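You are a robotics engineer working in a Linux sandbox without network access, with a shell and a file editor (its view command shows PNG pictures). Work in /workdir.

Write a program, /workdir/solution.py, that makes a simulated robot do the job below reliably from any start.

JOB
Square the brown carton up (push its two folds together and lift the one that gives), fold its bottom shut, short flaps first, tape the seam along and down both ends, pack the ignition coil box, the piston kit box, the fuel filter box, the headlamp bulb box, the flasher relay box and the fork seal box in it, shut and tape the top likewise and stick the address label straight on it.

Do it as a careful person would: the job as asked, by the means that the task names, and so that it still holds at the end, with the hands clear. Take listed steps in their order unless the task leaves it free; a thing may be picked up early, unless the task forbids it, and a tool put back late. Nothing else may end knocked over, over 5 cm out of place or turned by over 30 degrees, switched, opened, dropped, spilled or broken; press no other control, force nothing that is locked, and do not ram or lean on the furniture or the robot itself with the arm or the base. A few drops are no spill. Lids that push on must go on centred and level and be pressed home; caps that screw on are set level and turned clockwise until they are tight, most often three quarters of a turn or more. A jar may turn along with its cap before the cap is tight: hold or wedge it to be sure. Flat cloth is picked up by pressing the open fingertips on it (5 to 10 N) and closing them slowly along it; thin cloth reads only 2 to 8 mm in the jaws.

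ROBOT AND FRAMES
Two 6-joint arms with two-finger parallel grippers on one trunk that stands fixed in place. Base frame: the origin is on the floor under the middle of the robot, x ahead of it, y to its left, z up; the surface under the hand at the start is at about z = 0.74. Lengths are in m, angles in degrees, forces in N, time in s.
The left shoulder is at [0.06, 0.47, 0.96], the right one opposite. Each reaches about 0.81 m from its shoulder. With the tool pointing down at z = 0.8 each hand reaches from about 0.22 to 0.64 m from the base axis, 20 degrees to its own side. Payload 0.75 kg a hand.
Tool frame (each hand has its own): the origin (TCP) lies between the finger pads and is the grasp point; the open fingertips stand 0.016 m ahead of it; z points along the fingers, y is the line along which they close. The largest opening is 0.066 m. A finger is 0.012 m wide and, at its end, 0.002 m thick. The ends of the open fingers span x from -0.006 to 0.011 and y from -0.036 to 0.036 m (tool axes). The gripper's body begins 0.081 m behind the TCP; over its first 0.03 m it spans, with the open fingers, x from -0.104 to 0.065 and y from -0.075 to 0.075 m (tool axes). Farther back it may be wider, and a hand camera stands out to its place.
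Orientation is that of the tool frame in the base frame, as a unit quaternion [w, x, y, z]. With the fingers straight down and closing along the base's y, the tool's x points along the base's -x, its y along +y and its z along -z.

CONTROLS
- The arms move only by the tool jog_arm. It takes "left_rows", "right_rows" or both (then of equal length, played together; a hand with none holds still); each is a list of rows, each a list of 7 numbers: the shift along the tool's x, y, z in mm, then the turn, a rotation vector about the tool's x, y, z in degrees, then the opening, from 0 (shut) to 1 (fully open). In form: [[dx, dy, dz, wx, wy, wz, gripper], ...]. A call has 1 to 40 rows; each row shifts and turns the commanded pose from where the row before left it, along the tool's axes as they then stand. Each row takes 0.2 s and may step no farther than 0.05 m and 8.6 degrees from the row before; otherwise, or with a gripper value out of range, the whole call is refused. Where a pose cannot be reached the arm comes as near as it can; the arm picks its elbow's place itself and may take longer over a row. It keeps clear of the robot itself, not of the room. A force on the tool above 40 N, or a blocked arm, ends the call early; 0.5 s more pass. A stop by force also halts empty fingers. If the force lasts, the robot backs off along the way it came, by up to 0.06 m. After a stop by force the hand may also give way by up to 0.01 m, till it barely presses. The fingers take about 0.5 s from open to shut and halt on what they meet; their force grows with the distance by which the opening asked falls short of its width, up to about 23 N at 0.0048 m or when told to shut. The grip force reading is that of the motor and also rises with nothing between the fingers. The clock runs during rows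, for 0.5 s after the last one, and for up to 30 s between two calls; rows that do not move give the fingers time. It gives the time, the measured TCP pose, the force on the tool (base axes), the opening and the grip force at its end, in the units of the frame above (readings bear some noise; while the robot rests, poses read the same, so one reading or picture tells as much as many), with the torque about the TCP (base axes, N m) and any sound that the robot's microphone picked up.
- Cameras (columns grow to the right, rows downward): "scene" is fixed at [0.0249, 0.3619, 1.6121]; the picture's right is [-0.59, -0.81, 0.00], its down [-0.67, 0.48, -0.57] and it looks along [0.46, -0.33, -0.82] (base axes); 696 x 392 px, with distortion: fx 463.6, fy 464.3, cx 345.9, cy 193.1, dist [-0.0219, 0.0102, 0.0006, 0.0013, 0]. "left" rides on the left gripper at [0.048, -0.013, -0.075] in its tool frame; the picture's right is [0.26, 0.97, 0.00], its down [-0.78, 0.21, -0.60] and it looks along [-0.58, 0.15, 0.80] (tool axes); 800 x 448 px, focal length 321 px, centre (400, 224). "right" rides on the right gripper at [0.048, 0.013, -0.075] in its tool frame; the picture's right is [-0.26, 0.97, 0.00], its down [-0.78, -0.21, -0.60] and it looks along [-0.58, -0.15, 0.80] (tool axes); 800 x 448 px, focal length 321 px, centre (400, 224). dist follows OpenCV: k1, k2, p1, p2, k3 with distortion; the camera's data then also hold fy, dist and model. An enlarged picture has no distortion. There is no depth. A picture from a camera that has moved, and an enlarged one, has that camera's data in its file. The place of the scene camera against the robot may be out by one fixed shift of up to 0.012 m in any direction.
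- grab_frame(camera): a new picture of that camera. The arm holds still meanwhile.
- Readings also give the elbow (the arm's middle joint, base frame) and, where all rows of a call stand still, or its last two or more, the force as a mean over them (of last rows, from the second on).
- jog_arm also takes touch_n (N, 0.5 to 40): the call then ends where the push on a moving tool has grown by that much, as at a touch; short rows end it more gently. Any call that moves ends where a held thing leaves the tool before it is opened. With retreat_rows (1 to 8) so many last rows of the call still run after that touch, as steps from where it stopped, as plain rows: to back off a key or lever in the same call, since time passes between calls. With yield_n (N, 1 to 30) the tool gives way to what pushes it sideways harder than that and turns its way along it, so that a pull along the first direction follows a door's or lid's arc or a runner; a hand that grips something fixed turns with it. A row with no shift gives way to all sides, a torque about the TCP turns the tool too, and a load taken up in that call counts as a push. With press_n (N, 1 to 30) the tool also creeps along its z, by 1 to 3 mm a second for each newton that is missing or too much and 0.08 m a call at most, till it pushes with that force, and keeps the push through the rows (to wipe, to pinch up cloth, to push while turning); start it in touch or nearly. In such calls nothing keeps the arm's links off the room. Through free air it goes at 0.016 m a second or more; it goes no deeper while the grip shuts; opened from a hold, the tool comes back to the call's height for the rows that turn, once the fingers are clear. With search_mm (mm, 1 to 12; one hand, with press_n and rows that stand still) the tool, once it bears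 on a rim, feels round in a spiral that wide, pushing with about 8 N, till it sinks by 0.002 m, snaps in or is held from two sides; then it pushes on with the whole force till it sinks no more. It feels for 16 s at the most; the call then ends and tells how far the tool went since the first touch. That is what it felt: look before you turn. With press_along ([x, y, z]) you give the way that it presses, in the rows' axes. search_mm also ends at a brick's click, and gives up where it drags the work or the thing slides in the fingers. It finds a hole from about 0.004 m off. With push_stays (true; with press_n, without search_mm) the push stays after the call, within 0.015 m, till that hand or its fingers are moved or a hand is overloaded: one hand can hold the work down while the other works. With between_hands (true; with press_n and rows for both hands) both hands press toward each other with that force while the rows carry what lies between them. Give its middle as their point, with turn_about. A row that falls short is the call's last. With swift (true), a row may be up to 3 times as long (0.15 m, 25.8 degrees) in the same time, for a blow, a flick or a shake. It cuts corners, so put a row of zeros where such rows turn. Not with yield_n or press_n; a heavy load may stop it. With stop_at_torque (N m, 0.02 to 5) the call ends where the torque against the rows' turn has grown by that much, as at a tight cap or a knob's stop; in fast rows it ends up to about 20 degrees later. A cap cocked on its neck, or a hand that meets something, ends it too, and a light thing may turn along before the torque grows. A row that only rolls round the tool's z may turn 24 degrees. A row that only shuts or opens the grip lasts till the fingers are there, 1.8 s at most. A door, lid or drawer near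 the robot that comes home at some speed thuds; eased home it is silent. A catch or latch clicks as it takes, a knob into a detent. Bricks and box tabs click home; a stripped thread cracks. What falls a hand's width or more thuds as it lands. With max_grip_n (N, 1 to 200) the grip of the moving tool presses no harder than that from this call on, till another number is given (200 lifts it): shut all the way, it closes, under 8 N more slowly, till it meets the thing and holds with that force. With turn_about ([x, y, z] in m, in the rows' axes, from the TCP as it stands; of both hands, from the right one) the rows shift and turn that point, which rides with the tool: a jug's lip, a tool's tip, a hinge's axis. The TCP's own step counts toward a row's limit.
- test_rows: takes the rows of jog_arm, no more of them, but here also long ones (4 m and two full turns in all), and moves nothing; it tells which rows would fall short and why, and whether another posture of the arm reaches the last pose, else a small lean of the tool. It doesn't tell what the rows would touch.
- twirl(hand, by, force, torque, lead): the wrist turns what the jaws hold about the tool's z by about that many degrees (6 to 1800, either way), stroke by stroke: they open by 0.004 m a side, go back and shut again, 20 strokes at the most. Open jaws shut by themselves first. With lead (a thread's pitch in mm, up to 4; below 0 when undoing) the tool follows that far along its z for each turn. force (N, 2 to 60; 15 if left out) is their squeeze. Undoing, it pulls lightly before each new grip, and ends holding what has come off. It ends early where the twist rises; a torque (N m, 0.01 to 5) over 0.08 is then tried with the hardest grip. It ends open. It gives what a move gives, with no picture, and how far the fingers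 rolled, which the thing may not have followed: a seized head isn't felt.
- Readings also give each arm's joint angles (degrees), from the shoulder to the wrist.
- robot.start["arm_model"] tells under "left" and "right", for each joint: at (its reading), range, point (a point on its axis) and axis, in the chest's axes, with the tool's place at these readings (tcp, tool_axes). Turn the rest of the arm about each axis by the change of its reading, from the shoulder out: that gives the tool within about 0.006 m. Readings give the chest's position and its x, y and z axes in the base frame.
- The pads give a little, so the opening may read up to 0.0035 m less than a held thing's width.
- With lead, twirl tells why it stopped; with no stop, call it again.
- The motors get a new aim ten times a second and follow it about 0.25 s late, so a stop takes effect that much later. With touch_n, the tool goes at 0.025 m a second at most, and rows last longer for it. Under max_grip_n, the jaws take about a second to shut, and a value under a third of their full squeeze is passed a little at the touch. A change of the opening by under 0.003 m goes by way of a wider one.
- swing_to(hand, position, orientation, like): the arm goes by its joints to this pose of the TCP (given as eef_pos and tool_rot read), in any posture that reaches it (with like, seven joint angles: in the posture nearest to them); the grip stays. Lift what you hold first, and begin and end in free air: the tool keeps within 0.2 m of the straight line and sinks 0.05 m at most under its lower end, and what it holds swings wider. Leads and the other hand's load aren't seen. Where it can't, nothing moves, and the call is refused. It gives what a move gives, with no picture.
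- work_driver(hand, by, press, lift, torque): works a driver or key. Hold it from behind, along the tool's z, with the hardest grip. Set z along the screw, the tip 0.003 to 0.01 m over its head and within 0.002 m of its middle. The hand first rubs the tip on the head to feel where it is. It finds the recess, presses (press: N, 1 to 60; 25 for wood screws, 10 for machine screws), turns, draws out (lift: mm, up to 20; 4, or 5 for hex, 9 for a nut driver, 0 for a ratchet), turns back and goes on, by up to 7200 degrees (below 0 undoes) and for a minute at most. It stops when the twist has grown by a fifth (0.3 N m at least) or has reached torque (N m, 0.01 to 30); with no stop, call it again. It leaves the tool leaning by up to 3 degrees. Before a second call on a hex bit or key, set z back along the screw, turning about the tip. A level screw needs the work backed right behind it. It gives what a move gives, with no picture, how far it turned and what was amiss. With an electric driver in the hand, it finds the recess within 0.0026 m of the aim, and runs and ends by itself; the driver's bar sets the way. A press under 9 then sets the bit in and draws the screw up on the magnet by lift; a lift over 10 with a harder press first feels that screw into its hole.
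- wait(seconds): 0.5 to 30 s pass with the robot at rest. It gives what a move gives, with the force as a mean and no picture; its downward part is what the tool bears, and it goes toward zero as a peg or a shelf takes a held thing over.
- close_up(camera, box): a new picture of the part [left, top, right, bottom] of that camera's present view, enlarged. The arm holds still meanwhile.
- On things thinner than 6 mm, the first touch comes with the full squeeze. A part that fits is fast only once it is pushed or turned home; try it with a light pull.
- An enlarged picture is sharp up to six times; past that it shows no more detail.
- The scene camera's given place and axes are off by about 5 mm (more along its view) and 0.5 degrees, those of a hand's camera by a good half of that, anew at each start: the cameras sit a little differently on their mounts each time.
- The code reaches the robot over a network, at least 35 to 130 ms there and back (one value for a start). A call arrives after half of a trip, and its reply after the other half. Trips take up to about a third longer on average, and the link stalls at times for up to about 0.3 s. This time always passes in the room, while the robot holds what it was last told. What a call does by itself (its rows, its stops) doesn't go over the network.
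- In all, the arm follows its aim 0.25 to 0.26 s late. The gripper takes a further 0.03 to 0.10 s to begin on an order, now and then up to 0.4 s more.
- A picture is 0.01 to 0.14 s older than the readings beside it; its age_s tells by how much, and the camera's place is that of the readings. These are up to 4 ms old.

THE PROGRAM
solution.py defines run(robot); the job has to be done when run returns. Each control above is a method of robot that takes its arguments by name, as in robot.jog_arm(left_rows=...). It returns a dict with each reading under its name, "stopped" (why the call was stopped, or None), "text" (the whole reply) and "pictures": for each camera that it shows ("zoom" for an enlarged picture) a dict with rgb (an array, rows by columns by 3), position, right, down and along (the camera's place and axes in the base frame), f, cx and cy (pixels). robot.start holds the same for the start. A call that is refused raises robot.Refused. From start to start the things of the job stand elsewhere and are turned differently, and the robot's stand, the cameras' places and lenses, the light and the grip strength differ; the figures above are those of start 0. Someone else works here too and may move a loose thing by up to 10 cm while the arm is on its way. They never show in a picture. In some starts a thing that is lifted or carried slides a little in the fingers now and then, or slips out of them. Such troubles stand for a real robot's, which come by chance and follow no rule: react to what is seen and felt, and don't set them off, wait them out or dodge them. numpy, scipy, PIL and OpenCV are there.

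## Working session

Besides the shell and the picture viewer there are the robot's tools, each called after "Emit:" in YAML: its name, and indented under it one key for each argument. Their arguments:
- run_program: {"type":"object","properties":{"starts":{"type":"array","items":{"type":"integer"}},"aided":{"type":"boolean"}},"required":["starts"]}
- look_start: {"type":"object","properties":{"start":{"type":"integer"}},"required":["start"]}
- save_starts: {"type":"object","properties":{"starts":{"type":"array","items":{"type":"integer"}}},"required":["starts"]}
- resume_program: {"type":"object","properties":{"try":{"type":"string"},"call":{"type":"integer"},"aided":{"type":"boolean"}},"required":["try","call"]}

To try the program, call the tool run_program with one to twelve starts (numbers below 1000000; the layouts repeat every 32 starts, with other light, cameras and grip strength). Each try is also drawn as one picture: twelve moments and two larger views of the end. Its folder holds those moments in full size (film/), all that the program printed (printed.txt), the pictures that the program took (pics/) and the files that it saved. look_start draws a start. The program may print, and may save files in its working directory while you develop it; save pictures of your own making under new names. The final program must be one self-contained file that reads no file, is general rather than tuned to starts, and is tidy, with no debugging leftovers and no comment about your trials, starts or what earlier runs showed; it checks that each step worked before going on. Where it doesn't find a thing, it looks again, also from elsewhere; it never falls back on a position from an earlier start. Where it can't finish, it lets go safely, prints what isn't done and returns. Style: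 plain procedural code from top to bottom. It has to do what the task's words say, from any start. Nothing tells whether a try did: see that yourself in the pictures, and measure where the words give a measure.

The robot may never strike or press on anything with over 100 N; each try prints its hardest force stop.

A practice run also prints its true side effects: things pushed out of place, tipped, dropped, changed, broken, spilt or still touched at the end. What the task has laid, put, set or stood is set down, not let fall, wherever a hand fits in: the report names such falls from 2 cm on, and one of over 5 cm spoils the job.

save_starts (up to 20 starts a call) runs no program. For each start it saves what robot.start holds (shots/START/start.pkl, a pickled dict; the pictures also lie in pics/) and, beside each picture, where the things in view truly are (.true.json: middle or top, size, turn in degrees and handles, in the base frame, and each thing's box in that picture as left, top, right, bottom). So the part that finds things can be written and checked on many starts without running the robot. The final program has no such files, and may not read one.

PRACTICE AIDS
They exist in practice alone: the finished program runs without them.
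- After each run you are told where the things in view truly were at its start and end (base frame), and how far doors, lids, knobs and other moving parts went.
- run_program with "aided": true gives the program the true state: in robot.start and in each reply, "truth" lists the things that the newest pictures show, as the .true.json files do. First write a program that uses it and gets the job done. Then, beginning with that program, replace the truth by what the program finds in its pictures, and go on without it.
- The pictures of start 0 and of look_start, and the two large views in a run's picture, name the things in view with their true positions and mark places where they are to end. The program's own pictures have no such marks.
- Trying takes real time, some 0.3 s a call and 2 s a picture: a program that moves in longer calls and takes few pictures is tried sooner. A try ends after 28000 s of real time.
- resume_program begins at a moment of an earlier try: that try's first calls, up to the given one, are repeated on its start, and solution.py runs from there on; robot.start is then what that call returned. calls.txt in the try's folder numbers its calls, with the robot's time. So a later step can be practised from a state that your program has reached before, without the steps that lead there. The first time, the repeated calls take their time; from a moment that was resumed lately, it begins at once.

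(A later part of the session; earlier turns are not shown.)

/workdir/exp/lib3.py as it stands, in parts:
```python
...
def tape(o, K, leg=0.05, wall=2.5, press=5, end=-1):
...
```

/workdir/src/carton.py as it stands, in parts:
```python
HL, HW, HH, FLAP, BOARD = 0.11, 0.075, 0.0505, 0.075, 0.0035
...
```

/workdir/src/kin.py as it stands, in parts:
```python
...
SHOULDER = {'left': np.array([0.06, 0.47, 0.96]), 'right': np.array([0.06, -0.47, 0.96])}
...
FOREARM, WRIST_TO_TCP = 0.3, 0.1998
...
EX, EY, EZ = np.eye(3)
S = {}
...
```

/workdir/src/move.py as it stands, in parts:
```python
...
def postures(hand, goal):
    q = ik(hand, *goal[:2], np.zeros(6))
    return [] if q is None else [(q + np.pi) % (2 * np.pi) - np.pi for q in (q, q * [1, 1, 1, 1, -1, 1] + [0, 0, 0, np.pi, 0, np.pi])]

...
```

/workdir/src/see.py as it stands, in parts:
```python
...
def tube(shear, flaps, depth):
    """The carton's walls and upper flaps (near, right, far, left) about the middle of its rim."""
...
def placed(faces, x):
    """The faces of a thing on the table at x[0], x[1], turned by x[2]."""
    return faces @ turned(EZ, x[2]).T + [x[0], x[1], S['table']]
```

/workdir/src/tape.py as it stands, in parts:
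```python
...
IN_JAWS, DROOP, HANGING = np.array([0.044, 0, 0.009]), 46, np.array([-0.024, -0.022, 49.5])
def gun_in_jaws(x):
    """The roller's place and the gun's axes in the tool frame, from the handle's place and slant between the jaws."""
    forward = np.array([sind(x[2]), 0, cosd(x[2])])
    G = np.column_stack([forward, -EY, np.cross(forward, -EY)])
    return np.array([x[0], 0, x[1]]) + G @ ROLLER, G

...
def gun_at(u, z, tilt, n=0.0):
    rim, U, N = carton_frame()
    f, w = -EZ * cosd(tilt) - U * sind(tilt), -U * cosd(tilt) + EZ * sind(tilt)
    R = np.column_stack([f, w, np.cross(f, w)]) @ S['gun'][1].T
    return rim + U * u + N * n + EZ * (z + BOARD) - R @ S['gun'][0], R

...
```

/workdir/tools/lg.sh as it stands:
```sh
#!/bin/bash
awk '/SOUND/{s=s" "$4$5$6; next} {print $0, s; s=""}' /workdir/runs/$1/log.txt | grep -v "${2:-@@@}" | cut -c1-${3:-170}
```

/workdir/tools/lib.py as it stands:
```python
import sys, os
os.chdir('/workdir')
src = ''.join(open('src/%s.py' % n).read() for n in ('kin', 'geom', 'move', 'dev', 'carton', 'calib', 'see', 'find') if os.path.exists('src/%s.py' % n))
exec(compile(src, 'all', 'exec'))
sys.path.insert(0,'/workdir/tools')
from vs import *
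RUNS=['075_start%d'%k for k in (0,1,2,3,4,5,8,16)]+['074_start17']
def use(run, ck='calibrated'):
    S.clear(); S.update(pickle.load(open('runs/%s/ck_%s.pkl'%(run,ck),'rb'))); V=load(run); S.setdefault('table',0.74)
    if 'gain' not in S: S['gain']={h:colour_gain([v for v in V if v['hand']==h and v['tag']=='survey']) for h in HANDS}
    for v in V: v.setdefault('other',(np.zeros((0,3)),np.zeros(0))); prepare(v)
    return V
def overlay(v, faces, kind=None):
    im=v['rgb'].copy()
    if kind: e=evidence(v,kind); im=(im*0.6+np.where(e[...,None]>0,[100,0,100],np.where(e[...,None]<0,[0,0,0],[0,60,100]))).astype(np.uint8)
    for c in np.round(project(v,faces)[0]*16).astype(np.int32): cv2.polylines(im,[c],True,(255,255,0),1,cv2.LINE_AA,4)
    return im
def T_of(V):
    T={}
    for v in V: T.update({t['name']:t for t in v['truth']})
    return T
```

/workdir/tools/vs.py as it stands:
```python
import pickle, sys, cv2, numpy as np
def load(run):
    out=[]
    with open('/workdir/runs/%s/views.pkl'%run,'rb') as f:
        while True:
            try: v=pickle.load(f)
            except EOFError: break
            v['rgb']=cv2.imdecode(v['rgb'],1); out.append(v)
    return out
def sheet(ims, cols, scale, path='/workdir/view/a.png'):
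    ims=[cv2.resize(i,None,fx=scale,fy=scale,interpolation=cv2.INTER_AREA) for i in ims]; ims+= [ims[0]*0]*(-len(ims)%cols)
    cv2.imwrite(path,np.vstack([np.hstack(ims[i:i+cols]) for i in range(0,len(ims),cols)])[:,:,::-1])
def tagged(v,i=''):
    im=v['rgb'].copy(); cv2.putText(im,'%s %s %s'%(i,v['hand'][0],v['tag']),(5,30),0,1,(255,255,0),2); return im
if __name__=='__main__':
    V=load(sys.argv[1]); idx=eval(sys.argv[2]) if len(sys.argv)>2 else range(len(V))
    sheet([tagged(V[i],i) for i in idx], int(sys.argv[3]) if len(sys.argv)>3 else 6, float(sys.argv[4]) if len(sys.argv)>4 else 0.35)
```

```bash
cd /workdir; tools/lg.sh 078_start17 'fold \|^[0-9]* left [0-9]\|^[0-9]* right [0-9]\|holding\|folded\|released\|calibr\|stock' 185; for s in 0 1 3 5 12; do echo == $s; grep -h "pinned\|tube\|CRASH\|stopped\|READS" runs/078_start$s/log.txt | cut -c1-200; tail -5 runs/078_start$s/log.txt | grep carton; done
```

```text
184 locate flat carton 1.11 0.9 (5,-6,-1.1) 
195 slid l e[0 -1 5] F[7 -5 -16] w0 r e[-1 3 7] F[8 5 -20] w0 ([0.48, 0.05, 0.742], -90.0, 0) rw2 
211 locate flat carton 1.21 0.91 (5,-7,-1.6) 
224 felt down left 4.3 
227 felt down right 5.6 
236 pinned [  22.5 -132.7    6.3] [  25.6 -121.9    5.7] [  26.  -119.5    2.9] l e[0 -6 8] F[0 1 -6] w0 ([0.484, 0.048, 0.742], -91.0, 0) rw2 
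243 lifted l e[1 -9 13] F[1 0 -7] w0 r e[0 -3 -2] F[1 2 2] w66 ([0.485, 0.054, 0.742], -91.0, 0) rb1 rw12 
259 sheared l e[6 -7 12] F[1 -1 -9] w0 r e[3 0 2] F[0 1 -2] w66 ([0.488, 0.06, 0.743], -90.0, 0) rb3 rw134 bb-1 
280 tube 0.89 [  0.495   0.053 -91.23   -0.5  ] off (7,-7,-1.2) shear 0 
291 pinch l e[0 0 6] F[4 -3 -6] w66 r e[1 1 2] F[-1 -1 0] w2 ([0.488, 0.061, 0.742], -90.0, 0) rb1 rw89 
299 down l e[0 0 6] F[4 -3 -7] w66 r e[-1 1 3] F[1 1 -4] w2 ([0.43, 0.014, 0.866], 147.0, 90) rb1 rw88 
302 CHECKPOINT stood call 143 
311 carton 0.91 [  0.392  -0.05  146.25   -2.75    8.64   -0.72   -7.5     2.58 ] off (5,-1,-0.8) shear 1 rb1 
342 carton 0.95 [  0.396  -0.054 147.      2.86   64.24    0.      0.      1.5  ] off (8,-2,-1.0) shear 2 rb74 
376 carton 0.95 [  0.404  -0.062 147.      1.36   61.36   -1.5    70.      3.   ] off (9,-1,0.0) shear 2 rb74 lb76 
387 shorts down l e[-1 0 1] F[0 0 -1] w0 r e[-3 -1 -4] F[0 -1 -3] w62 ([0.438, 0.001, 0.866], 147.0, 90) lb97 rb90 rw88 
403 out l e[0 1 0] F[-1 1 -10] w0 r e[-1 1 1] F[2 1 -2] w26 ([0.436, 0.003, 0.866], 147.0, 90) rb90 fb90 bb1 rw88 lb90 
423 held l e[0 1 0] F[3 -4 -23] w40 r e[-1 1 -1] F[0 0 3] w0 ([0.437, 0.004, 0.866], 147.0, 90) rb90 fb90 rw88 bb90 lb90 
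436 carton 0.97 [  0.404  -0.062 147.      2.86   90.     88.86   93.78   96.78 ] off (10,-3,0.0) shear 1 rb90 fb90 bb90 lb90 
436 CHECKPOINT shut0 call 228 
441 locate tape gun 1.87 0.98 (4,-1,-0.1) 
450 at handle l e[-1 2 0] F[4 -6 -24] w40 r e[-2 -1 1] F[2 1 -5] w43 ([0.437, 0.004, 0.866], 147.0, 90) rb90 fb90 rw88 bb90 lb90 
453 light grip l e[-1 2 0] F[4 -6 -24] w40 r e[-2 0 0] F[1 1 -2] w22 ([0.437, 0.004, 0.866], 147.0, 90) rb90 fb90 rw88 bb90 lb90 
457 drooped hh[-30  -2 -13] incl 49 pry -0 l e[-1 2 0] F[4 -6 -24] w40 r e[-3 -1 -1] F[0 0 2] w22 ([0.437, 0.005, 0.866], 147.0, 90) rb90 fb90 rw88 bb90 lb90 
460 hh[-28  -2 -15] incl 48 pry -0 
468 hh[-22   2 -16] incl 48 pry -1 
472   [-144   40] -10 [] true [-135  -14   36] rigid [-141   -2   42] felt [-0.3 -0.2 -1.4] hh[-20   1 -14] incl 48 pry -1 ([0.437, 0.005], 147.0) 
474   [-146  -30] -25 [0] true [-136  -15  -34] rigid [-143   -2  -28] felt [-0.3 -0.3 -1.3] hh[-19  -1 -12] incl 47 pry -1 ([0.437, 0.005], 147.0) 
476   [-130  -29] -25 [0] true [-118  -12  -37] rigid [-125   -2  -31] felt [-0.4  0.4 -0.4] hh[-19  -1 -13] incl 48 pry -1 ([0.437, 0.005], 147.0) 
477   [-126  -28] -25 [0] true [-115  -13  -37] rigid [-113   -4  -25] felt [ 5.   1.1 -0.8] hh[-19   2 -13] incl 48 pry 2 ([0.437, 0.005], 147.0) 
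478   [-126  -38] -22 [0] true [-114  -12  -45] rigid [-117   -1  -35] felt [ 5.2  0.2 -1.1] hh[-19   4 -13] incl 48 pry 5 ([0.437, 0.005], 147.0) 
481   [-126    0] -22 [0] true [-108  -14    1] rigid [-111   -4   11] felt [ 4.9  0.1 -2.9] hh[-19   4 -12] incl 48 pry 5 ([0.437, 0.005], 147.0) 
482   [-126    0] -22 [0] true [-109  -12    1] rigid [-122   -1    4] felt [-0.1  0.1 -0.8] hh[-18   1 -12] incl 48 pry 1 ([0.437, 0.005], 147.0) 
484   [-146  -30] -25 [-12] true [-129  -23  -31] rigid [-144  -14  -28] felt [ 0.4  0.7 -1.1] hh[-17   0 -12] incl 48 pry 1 ([0.437, 0.005], 147.0) 
484 READS right [29.7, 6.6, -5.2] stretch 0.582 
485   [-130  -29] -25 [-12] true [-115  -17  -66] rigid [-130   -9  -63] felt [-0.1  1.2  1.9] hh[-17   0 -12] incl 48 pry 1 ([0.437, 0.005], 147.0) 
485 READS right [38.4, 4.7, -5.4] stretch 0.580 
487   [-126  -28] -25 [-12] true [-115  -19  -80] rigid [-116  -11  -66] felt [4.7 2.3 2.7] hh[-17   4 -12] incl 48 pry 6 ([0.437, 0.005], 147.0) 
488 stopped stopped in row 3 (right hand): the force on the tool passed its limit at 40 N (the readings are from after the stop); the commanded pose is now the me 
492   [-126  -38] -22 [-12] true [-114  -22  -48] rigid [-126  -12  -40] felt [6.8 2.1 0.2] hh[-17   5 -10] incl 48 pry 6 ([0.436, 0.004], 147.0) 
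494   [-126    0] -22 [-12] true [-106  -20    2] rigid [-120  -14    7] felt [ 6.3  0.5 -2.5] hh[-18   4 -10] incl 49 pry 5 ([0.436, 0.005], 147.0) 
495   [-126    0] -22 [-12] true [-107  -20    1] rigid [-127  -13    3] felt [ 0.5 -0.3 -1.3] hh[-17   1 -10] incl 49 pry 3 ([0.436, 0.005], 147.0) 
497   [-146  -30] -25 [12] true [-120    5  -27] rigid [-145   11  -29] felt [ 0.4  0.7 -0.6] hh[-16  -2  -9] incl 49 pry 1 ([0.436, 0.005], 147.0) 
498   [-130  -29] -25 [12] true [-114    5  -28] rigid [-140   13  -32] felt [ 2.1  0.6 -1.3] hh[-17  -1 -10] incl 49 pry 1 ([0.436, 0.005], 147.0) 
500   [-126  -28] -25 [12] true [-115    6  -38] rigid [-125   10  -29] felt [6.6 2.1 0.4] hh[-17   3 -10] incl 50 pry 7 ([0.436, 0.005], 147.0)  rip
501   [-126  -38] -22 [12] true [-115    7  -45] rigid [-125   12  -36] felt [ 6.9  0.2 -2.6] hh[-16   4  -9] incl 50 pry 7 ([0.436, 0.005], 147.0) 
504   [-126    0] -22 [12] true [-112    5   -3] rigid [-122   10    6] felt [ 6.3  0.9 -1.5] hh[-17   4 -10] incl 50 pry 7 ([0.436, 0.005], 147.0)  rip
505   [-126    0] -22 [12] true [-106    8    3] rigid [-128   12    3] felt [ 0.8 -0.4 -1.8] hh[-17   0 -10] incl 50 pry 2 ([0.436, 0.005], 147.0) 
510   [-102   20] 0 [0] true [-69  -9  13] rigid [-101   -3   17] felt [0.1 1.9 1. ] hh[-18   2 -11] incl 49 pry 0 ([0.436, 0.005], 147.0) 
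510 hh[-18   2 -11] incl 49 pry 0 
511   [-102   16] 0 [] true [-69  -5   8] rigid [-100   -2   12] felt [-0.1  1.6  0.9] hh[-17   2 -11] incl 50 pry 0 ([0.436, 0.005], 147.0) 
513   [-102   12] 0 [] true [-65  -4   8] rigid [-100    0   11] felt [-0.1  0.8 -6.8] hh[-18   1 -11] incl 50 pry -1 ([0.436, 0.005], 147.0) 
513 hh[-18   1 -11] incl 50 pry -1 
516   [-55  12] 0 [0] true [-14  -3   7] rigid [-51   2  10] felt [ 0.1 -0.9 -6.2] hh[-18   2 -11] incl 49 pry -1 ([0.436, 0.005], 147.0) 
519   [-107   19] 0 [-12] true [-72 -18  15] rigid [-106  -14   20] felt [ 0.1  0.6 -0.1] hh[-17   2 -10] incl 50 pry -1 ([0.436, 0.005], 147.0) 
521   [-107   12] 0 [-12] true [-70 -17   7] rigid [-107  -13   10] felt [ -0.3  -1.2 -11. ] hh[-17   1 -11] incl 50 pry -2 ([0.436, 0.005], 147.0) 
524   [-55  12] 0 [-12] true [-10 -15   8] rigid [-49 -10   9] felt [-0.2 -1.4 -6.3] hh[-18   1 -12] incl 49 pry -2 ([0.436, 0.005], 147.0) 
527   [-107   19] 0 [12] true [-67   5  16] rigid [-106   11   18] felt [0.3 1.6 0.2] hh[-18   0 -11] incl 49 pry -2 ([0.436, 0.005], 147.0) 
529   [-107   12] 0 [12] true [-70   9   7] rigid [-108   14   10] felt [  0.1  -0.7 -10. ] hh[-18   1 -11] incl 50 pry -2 ([0.436, 0.005], 147.0)  rip
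531   [-55  12] 0 [12] true [-12   9   7] rigid [-51  14   9] felt [ 0.3  0.2 -5.3] hh[-18   1 -12] incl 49 pry -2 ([0.436, 0.005], 147.0)  rip,rip
531 hh[-18   1 -12] incl 49 pry -2 
535   [-5 12] 3 [0] true [42 -1  8] rigid [1 5 9] felt [ 0.2 -2.  -8.1] hh[-18   2 -13] incl 49 pry -2 ([0.436, 0.005], 147.0)  rip,rip
535 hh[-18   2 -13] incl 49 pry -2 
544   [50 12] 12 [0] true [94 -1  7] rigid [56  1 14] felt [ 0.2  0.8 -7.5] hh[-19   2 -14] incl 50 pry -2 ([0.433, 0.005], 148.0) 
548   [-10  19] 3 [-12] true [ 28 -16  16] rigid [-12 -13  19] felt [0.  0.2 0.4] hh[-18   1 -12] incl 50 pry -2 ([0.433, 0.005], 148.0) 
550   [-10  12] 3 [-12] true [ 27 -15   7] rigid [-11 -12  10] felt [-0.2 -0.2 -9.2] hh[-18   1 -13] incl 50 pry -2 ([0.433, 0.005], 148.0) 
554   [50 12] 12 [-12] true [ 58 -11   7] rigid [ 27 -10  16] felt [ 3.1 -0.7 -8.8] hh[-20   4 -14] incl 50 pry 0 ([0.433, 0.005], 148.0) 
559   [-10  19] 3 [12] true [24 10 14] rigid [-10  10  18] felt [-0.   2.9  2.4] hh[-19   2 -13] incl 50 pry -1 ([0.433, 0.005], 148.0) 
561   [-10  12] 3 [12] true [23 14  7] rigid [-14  11  10] felt [ 0.1  1.2 -8.2] hh[-20   2 -12] incl 51 pry -1 ([0.433, 0.005], 148.0)  rip
565   [50 12] 12 [12] true [96 16  8] rigid [57 13 13] felt [-0.2  0.6 -7.5] hh[-21   2 -14] incl 51 pry -2 ([0.433, 0.005], 148.0)  rip,rip
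569   [104  12] 25 [0] true [154  15 -13] rigid [120   7  -1] felt [-0.1  0.8 -0.6] hh[-21   4 -15] incl 52 pry -1 ([0.433, 0.005], 148.0)  rip
571   [104  19] 25 [] true [141   5   0] rigid [106   0  13] felt [-0.4  1.8  0.7] hh[-22   4 -16] incl 52 pry -1 ([0.433, 0.005], 148.0) 
574   [130  17] 50 [] true [159   6  -6] rigid [130   0  18] felt [-0.7  0.1 -0.9] hh[-24   3 -19] incl 52 pry -1 ([0.433, 0.005], 148.0) 
576   [130  -6] 60 [0] true [153   8 -32] rigid [129   0  -4] felt [-0.1  0.4 -0.4] hh[-24   4 -19] incl 52 pry -1 ([0.433, 0.005], 148.0) 
578   [126  -7] 60 [0] true [140   4 -39] rigid [109  -1  -3] felt [-3.5  1.3  0.2] hh[-23   2 -19] incl 51 pry -4 ([0.433, 0.005], 148.0) 
580   [126 -14] 53 [0] true [138   6 -36] rigid [116  -2 -12] felt [-4.8  3.   0.8] hh[-22   0 -18] incl 52 pry -8 ([0.433, 0.005], 148.0)  rip
582   [126 -38] 53 [0] true [139   8 -58] rigid [115  -2 -33] felt [-4.8  2.7  0.4] hh[-23   0 -18] incl 53 pry -8 ([0.433, 0.005], 148.0)  rip
584   [126 -38] 46 [0] true [140   7 -59] rigid [115  -1 -36] felt [-3.9  2.2 -0.2] hh[-22   0 -17] incl 52 pry -8 ([0.433, 0.005], 148.0)  snap
585   [140 -38] 46 [0] true [165  10 -57] rigid [140  -1 -35] felt [-0.6  0.9 -1.3] hh[-23   0 -18] incl 53 pry -8 ([0.433, 0.005], 148.0) 
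590 SLOW route right 47 0.1 
608 stopped stopped in row 7 (right hand): the force on the tool changed by as much as was asked; the commanded pose now lies on the row's line, as far along as t 
614 gun back l e[2 1 1] F[-1 1 -12] w0 r e[0 0 0] F[0 0 0] w43 ([0.433, 0.005, 0.866], 148.0, 90) fb90 rb90 rw88 bb89 lb90 
614    red tape gun {'centre': [0.462, -0.278, 0.769], 'yaw': -7.0, 'tilt': 0, 'foot_top_z': [0.74, 0.798], 'handles': [[0.367, -0.284, 0.769]]} 
627 carton 0.96 [  0.399  -0.062 146.25    0.25   89.22   99.66   87.84   84.78 ] off (8,-3,-1.8) shear 1 bb89 rb90 fb90 lb90 
627 CHECKPOINT taped0 call 374 
644 carry l e[0 1 -1] F[-4 -6 -2] w66 r e[-1 2 2] F[5 6 -3] w66 ([0.435, 0.006, 0.866], 147.0, 90) bb89 fb90 rb90 lb90 
647 carry l e[1 -1 -3] F[-3 -6 0] w66 r e[-2 1 0] F[2 5 0] w66 ([0.406, 0.055, 0.945], 161.0, 90) bb89 fb90 rb90 lb90 
654 carry l e[-2 -2 0] F[-1 -7 -1] w66 r e[1 -2 -1] F[3 9 0] w66 ([0.404, 0.053, 0.904], -20.0, 89) bb89 fb90 rb90 lb90 
657 carry l e[-2 -1 -1] F[-4 -5 -1] w66 r e[2 -2 0] F[2 2 -1] w66 ([0.427, 0.079, 0.803], -46.0, 88) bb89 fb90 lb89 rb89 
658 carry l e[-1 -2 3] F[-3 -6 -2] w66 r e[1 -2 1] F[5 5 -1] w66 ([0.427, 0.08, 0.792], -46.0, 89) bb89 fb90 lb89 rb89 
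661 stopped right hand out of reach, approached as far as the arm can: row 8 (row 8: the arm would meet the robot's body; short by 0.015 m and 1.0 degrees) 
674 stopped right hand out of reach, approached as far as the arm can: row 9 (row 9: the arm can't take that pose from this posture; short by 0.006 m and 2.0 degr 
684 carton 0.61 [  0.382   0.023 134.      0.72   14.28    6.      2.94   19.08 ] off (8,-3,0.0) shear 1  
690 carton 0.69 [  0.383   0.025 134.      0.9    55.56    9.      2.94    5.58 ] off (9,-1,0.0) shear 1 bb89 
697 carton 0.74 [  0.383   0.023 133.25   -1.35   64.56    0.36    2.58    3.3  ] off (9,-3,-0.8) shear 1 lb89 
697 CRASH Trouble('the carton is not found') [('run', 1518), ('turn_over', 1182), ('slide_carton', 566), ('see_carton', 949)] 
== 0
206 pinned [  21.1 -132.5    4.7] [  24.1 -120.7    5.4] [  24.9 -117.8    2.8] l e[2 -5 8] F[-1 2 -5] w0 ([0.498, 0.05, 0.742], -94.0, 0) rw2
247 tube 0.92 [  0.505   0.064 -91.53   -1.08 ] off (1,-0,0.5) shear 1
512 stopped stopped in row 8 (right hand): the force on the tool changed by as much as was asked; the commanded pose now lies on the row's line, as far along as t
560 stopped right hand out of reach, approached as far as the arm can: row 3 (row 3: the arm would meet the robot's body; short by 0.005 m and 0.0 degrees)
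575 stopped right hand out of reach, approached as far as the arm can: row 9 (row 9: the arm can't take that pose from this posture; short by 0.011 m and 4.0 degr
598 CRASH Trouble('the carton is not found') [('run', 1518), ('turn_over', 1182), ('slide_carton', 566), ('see_carton', 949)]
584 carton 0.75 [  0.387   0.029 135.5    -0.18   16.5     3.72    5.64    7.5  ] off (7,-0,1.5) shear 2 
592 carton 0.66 [  0.388   0.029 134.78    0.54   52.62    8.16    5.28    2.94 ] off (8,-0,0.8) shear 2 bb89
598 carton 0.72 [  0.388   0.029 134.6    -0.21   64.62    0.66    3.78    2.94 ] off (8,-0,0.6) shear 2 lb89
598 CRASH Trouble('the carton is not found') [('run', 1518), ('turn_over', 1182), ('slide_carton', 566), ('see_carton', 949)]
== 1
221 READS right [-9.6, -9.0, 21.5] stretch 0.370
230 pinned [  21.3 -133.3    7.3] [  28.6 -121.3    9.6] [  27.9 -120.     2.6] l e[0 -8 8] F[0 2 -5] w0 None rw2
275 tube 0.89 [  0.498   0.059 -89.81    0.   ] off (1,-4,0.2) shear -0
566 stopped stopped in row 8 (right hand): the force on the tool changed by as much as was asked; the commanded pose now lies on the row's line, as far along as t
640 CRASH Trouble('the carton is not found') [('run', 1518), ('turn_over', 1182), ('slide_carton', 566), ('see_carton', 949)]
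628 carton 0.61 [  0.384   0.026 134.36   -1.5    12.      5.22    1.86   24.3  ] off (2,-2,0.4) shear 2 lt1 ft1 lb89
634 carton 0.7 [  0.384   0.026 133.79   -0.75   55.86    7.86    3.      3.3  ] off (2,-2,-0.2) shear 2 lt1 ft1 bb89
640 carton 0.74 [  0.385   0.026 133.79   -2.43   66.78   -1.14    2.28    2.94 ] off (3,-2,-0.2) shear 2 lt1 ft1 lb89 fb90
640 CRASH Trouble('the carton is not found') [('run', 1518), ('turn_over', 1182), ('slide_carton', 566), ('see_carton', 949)]
== 3
216 READS right [-8.9, -8.3, 23.5] stretch 0.358
224 pinned [  22.1 -133.1    6.8] [  23.4 -121.4    4.9] [  25.8 -119.1    3.1] l e[1 -6 8] F[0 1 -6] w0 ([0.495, 0.032, 0.742], -93.0, 0) rw2
268 tube 0.93 [  0.5     0.044 -90.51   -1.5  ] off (-1,-3,0.5) shear 0
472 READS right [23.4, 5.6, -3.4] stretch 0.576
473 READS right [27.8, 3.0, -4.2] stretch 0.575
476 stopped stopped in row 4 (right hand): the arm was blocked; the commanded pose is now the measured one
552 stopped stopped in row 8 (right hand): the force on the tool changed by as much as was asked; the commanded pose now lies on the row's line, as far along as t
601 stopped right hand out of reach, approached as far as the arm can: row 8 (row 8: the arm would meet the robot's body; short by 0.016 m and 1.0 degrees)
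604 stopped right hand out of reach, approached as far as the arm can: row 6 (row 6: the arm would meet the robot's body; short by 0.005 m and 0.0 degrees)
606 CRASH Trouble("right hand out of reach, approached as far as the arm can: row 6 (row 6: the arm would meet the robot's body; short by 0.005 m and 0.0 degrees)") [('run', 1518), ('turn_over', 1178)
== 5
224 pinned [  21.4 -133.7    4.2] [  22.3 -121.4    5.6] [  24.6 -119.1    3.1] l e[1 -5 8] F[0 1 -6] w0 ([0.492, 0.05, 0.742], -92.0, 0) 
270 tube 0.92 [  0.496   0.058 -90.5    -0.08 ] off (-1,-5,0.5) shear -0
538 stopped stopped in row 8 (right hand): the force on the tool changed by as much as was asked; the commanded pose now lies on the row's line, as far along as t
612 CRASH Trouble('the carton is not found') [('run', 1518), ('turn_over', 1182), ('slide_carton', 566), ('see_carton', 949)]
600 carton 0.6 [  0.382   0.023 134.75   -0.75   12.      6.36    3.     22.86 ] off (1,-2,0.8) shear 2 bt-1 ft1
606 carton 0.6 [  0.384   0.025 135.5    -0.75    6.      5.64    3.     27.36 ] off (3,-0,1.5) shear 2 bt-1 ft1 bb89
612 carton 0.65 [  0.384   0.025 135.5    -3.     49.86   -0.36    3.     27.36 ] off (3,0,1.5) shear 2 ft1 bt-1 lb89
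612 CRASH Trouble('the carton is not found') [('run', 1518), ('turn_over', 1182), ('slide_carton', 566), ('see_carton', 949)]
== 12
231 pinned [  21.7 -134.2    5.2] [  23.9 -121.7    6.9] [  23.8 -119.1    3. ] l e[1 -4 8] F[1 0 -5] w0 None rw2
271 tube 0.9 [  0.496   0.017 -89.44    0.   ] off (1,-7,-0.4) shear 1
558 stopped stopped in row 8 (right hand): the force on the tool changed by as much as was asked; the commanded pose now lies on the row's line, as far along as t
633 CRASH Trouble('the carton is not found') [('run', 1518), ('turn_over', 1182), ('slide_carton', 566), ('see_carton', 949)]
622 carton 0.7 [  0.388  -0.005 134.75    0.57   44.58   10.5     3.36    4.5  ] off (8,-4,0.8) shear 2 ft1
627 carton 0.65 [  0.386  -0.005 134.57   -0.93   55.86    6.06    3.72    4.14 ] off (6,-4,0.6) shear 2 ft1 lb89
633 carton 0.69 [  0.385  -0.004 133.43   -3.54   66.36    0.06    2.22    3.42 ] off (5,-3,-0.6) shear 2 ft1 lb89
633 CRASH Trouble('the carton is not found') [('run', 1518), ('turn_over', 1182), ('slide_carton', 566), ('see_carton', 949)]
```

```bash
cd /workdir && cat > /tmp/a.py <<'E'
exec(open('tools/lib.py').read())
exec(open('src/tape.py').read())
for run in ('078_start17','078_start3','078_start0'):
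    S.clear(); S.update(pickle.load(open('runs/%s/ck_shut0.pkl'%run,'rb')))
    S['gun']=gun_in_jaws(HANGING); print(run, S['carton'][0])
    for st in [(-0.144,0.04,-10),(-0.146,-0.03,-25,0),(-0.13,-0.029,-25,0),(-0.146,-0.03,-25,-0.012),(-0.13,-0.029,-25,-0.012),(-0.126,-0.038,-22,0),(-0.126,0,-22,0),(-0.1,0.012,0),(0,0.012,3),(0.104,0.012,25),(0.13,-0.006,60),(0.126,-0.038,53),(0.126,-0.038,40)]:
        g=gun_at(*st); q=postures('right',g)
        print(st, [np.degrees(a).round().astype(int).tolist() for a in q], round(np.linalg.norm(g[0]-g[1][:,2]*WRIST_TO_TCP-SHOULDER['right']),3))
E
python3 /tmp/a.py; grep -n "48[4-8]\." runs/078_start17/calls.txt | cut -c1-300; head -c 600 runs/078_start17/calls.txt
```

```text
078_start17 [ 0.404 -0.062  0.92 ]
(-0.144, 0.04, -10) [[19, 29, -47, 36, 72, -34], [19, 29, -47, -144, -72, 146]] 0.582
(-0.146, -0.03, -25, 0) [[12, 40, -46, 50, 74, -38], [12, 40, -46, -130, -74, 142]] 0.582
(-0.13, -0.029, -25, 0) [[13, 37, -40, 50, 71, -40], [13, 37, -40, -130, -71, 140]] 0.572
(-0.146, -0.03, -25, -0.012) [[13, 43, -52, 49, 75, -36], [13, 43, -52, -131, -75, 144]] 0.589
(-0.13, -0.029, -25, -0.012) [[14, 39, -45, 49, 72, -37], [14, 39, -45, -131, -72, 143]] 0.58
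(-0.126, -0.038, -22, 0) [[14, 33, -33, 49, 67, -43], [14, 33, -33, -131, -67, 137]] 0.559
(-0.126, 0, -22, 0) [[14, 34, -42, 47, 72, -36], [14, 34, -42, -133, -72, 144]] 0.575
(-0.1, 0.012, 0) [[29, 14, -20, 26, 53, -35], [29, 14, -20, -154, -53, 145]] 0.527
(0, 0.012, 3) [[45, 5, -9, 10, 44, -18], [45, 5, -9, -170, -44, 162]] 0.496
(0.104, 0.012, 25) [[78, 9, -10, -42, 53, 24], [78, 9, -10, 138, -53, -156]] 0.5
(0.13, -0.006, 60) [[99, 33, -20, -74, 75, 32], [99, 33, -20, 106, -75, -148]] 0.528
(0.126, -0.038, 53) [[96, 29, -13, -71, 69, 38], [96, 29, -13, 109, -69, -142]] 0.51
(0.126, -0.038, 40) [[90, 20, -9, -62, 60, 39], [90, 20, -9, 118, -60, -141]] 0.496
078_start3 [ 0.396 -0.061  0.917]
(-0.144, 0.04, -10) [[19, 28, -44, 37, 71, -35], [19, 28, -44, -143, -71, 145]] 0.578
(-0.146, -0.03, -25, 0) [[12, 39, -44, 50, 73, -40], [12, 39, -44, -130, -73, 140]] 0.578
(-0.13, -0.029, -25, 0) [[13, 36, -38, 50, 71, -41], [13, 36, -38, -130, -71, 139]] 0.568
(-0.146, -0.03, -25, -0.012) [[13, 42, -49, 49, 74, -37], [13, 42, -49, -131, -74, 143]] 0.586
(-0.13, -0.029, -25, -0.012) [[14, 39, -43, 50, 71, -39], [14, 39, -43, -130, -71, 141]] 0.576
(-0.126, -0.038, -22, 0) [[15, 32, -32, 49, 67, -44], [15, 32, -32, -131, -67, 136]] 0.556
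(-0.126, 0, -22, 0) [[15, 33, -40, 47, 72, -38], [15, 33, -40, -133, -72, 142]] 0.572
(-0.1, 0.012, 0) [[30, 13, -18, 27, 52, -36], [30, 13, -18, -153, -52, 144]] 0.522
(0, 0.012, 3) [[45, 5, -7, 11, 44, -18], [45, 5, -7, -169, -44, 162]] 0.49
(0.104, 0.012, 25) [[79, 8, -8, -42, 53, 25], [79, 8, -8, 138, -53, -155]] 0.494
(0.13, -0.006, 60) [[100, 32, -18, -74, 75, 34], [100, 32, -18, 106, -75, -146]] 0.523
(0.126, -0.038, 53) [[97, 28, -12, -71, 69, 40], [97, 28, -12, 109, -69, -140]] 0.505
(0.126, -0.038, 40) [[91, 19, -7, -63, 60, 40], [91, 19, -7, 117, -60, -140]] 0.49
078_start0 [ 0.398 -0.064  0.917]
(-0.144, 0.04, -10) [[19, 28, -45, 37, 72, -35], [19, 28, -45, -143, -72, 145]] 0.579
(-0.146, -0.03, -25, 0) [[12, 40, -45, 50, 74, -40], [12, 40, -45, -130, -74, 140]] 0.579
(-0.13, -0.029, -25, 0) [[13, 36, -39, 50, 71, -41], [13, 36, -39, -130, -71, 139]] 0.569
(-0.146, -0.03, -25, -0.012) [[13, 43, -50, 49, 75, -37], [13, 43, -50, -131, -75, 143]] 0.587
(-0.13, -0.029, -25, -0.012) [[14, 39, -43, 50, 72, -39], [14, 39, -43, -130, -72, 141]] 0.577
(-0.126, -0.038, -22, 0) [[15, 33, -32, 49, 67, -44], [15, 33, -32, -131, -67, 136]] 0.557
(-0.126, 0, -22, 0) [[15, 33, -41, 47, 72, -38], [15, 33, -41, -133, -72, 142]] 0.573
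(-0.1, 0.012, 0) [[29, 13, -18, 27, 52, -37], [29, 13, -18, -153, -52, 143]] 0.523
(0, 0.012, 3) [[45, 5, -7, 11, 44, -19], [45, 5, -7, -169, -44, 161]] 0.49
(0.104, 0.012, 25) [[79, 8, -8, -42, 52, 25], [79, 8, -8, 138, -52, -155]] 0.493
(0.13, -0.006, 60) [[99, 32, -17, -74, 74, 34], [99, 32, -17, 106, -74, -146]] 0.521
(0.126, -0.038, 53) [[97, 28, -11, -71, 68, 40], [97, 28, -11, 109, -68, -140]] 0.502
(0.126, -0.038, 40) [[91, 19, -6, -63, 60, 40], [91, 19, -6, 117, -60, -140]] 0.488
262:262 485.2 s jog_arm
263:263 485.4 s close_up
264:264 486.7 s jog_arm
265:265 486.8 s close_up
266:266 487.9 s jog_arm
267:267 488.8 s swing_to
1 0.8 s swing_to
2 1.6 s swing_to
3 4.9 s jog_arm
4 10.8 s jog_arm
5 12.1 s wait
6 12.3 s grab_frame
7 17.8 s jog_arm
8 18.9 s wait
9 19.0 s grab_frame
10 25.5 s jog_arm
11 26.6 s wait
12 26.8 s grab_frame
13 28.4 s jog_arm
14 29.6 s wait
15 29.7 s grab_frame
16 35.2 s jog_arm
17 36.3 s wait
18 36.5 s grab_frame
19 41.8 s jog_arm
20 42.9 s wait
21 43.0 s grab_frame
22 48.7 s jog_arm
23 49.9 s wait
24 50.0 s grab_frame
25 51.1 s jog_arm
26 52.2 s wait
27 52.4 s grab_frame
28 54.5 s jog_arm
29 55.7 s wait
30 55.8 s grab_frame
31 59.3 s jog_arm
32 60.4 s wait
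33 60.6 s grab_frame
34 64.6 s jog_ar
```

```bash
cd /workdir && cat > /tmp/b.py <<'E'
exec(open('tools/lib.py').read())
ims=[]
for run in ('078_start5','078_start1'):
    V=use(run,'taped0'); W=[v for v in V if v['tag']=='carton'][-6:]
    rim=np.array([0.384,0.025,S['table']+BOARD+2*HH]); h=rim[2]-S['table']
    faces=placed(tube(0,np.zeros(4),h)+EZ*h,[0.383,0.026,134.5])
    for v in W[:4:]: ims.append(overlay(v,faces,'card') if len(ims)%4<2 else v['rgb'])
sheet([ims[i] for i in (0,1,2,3,4,5)],2,0.8)
E
python3 /tmp/b.py
```

```text
(no output)
```

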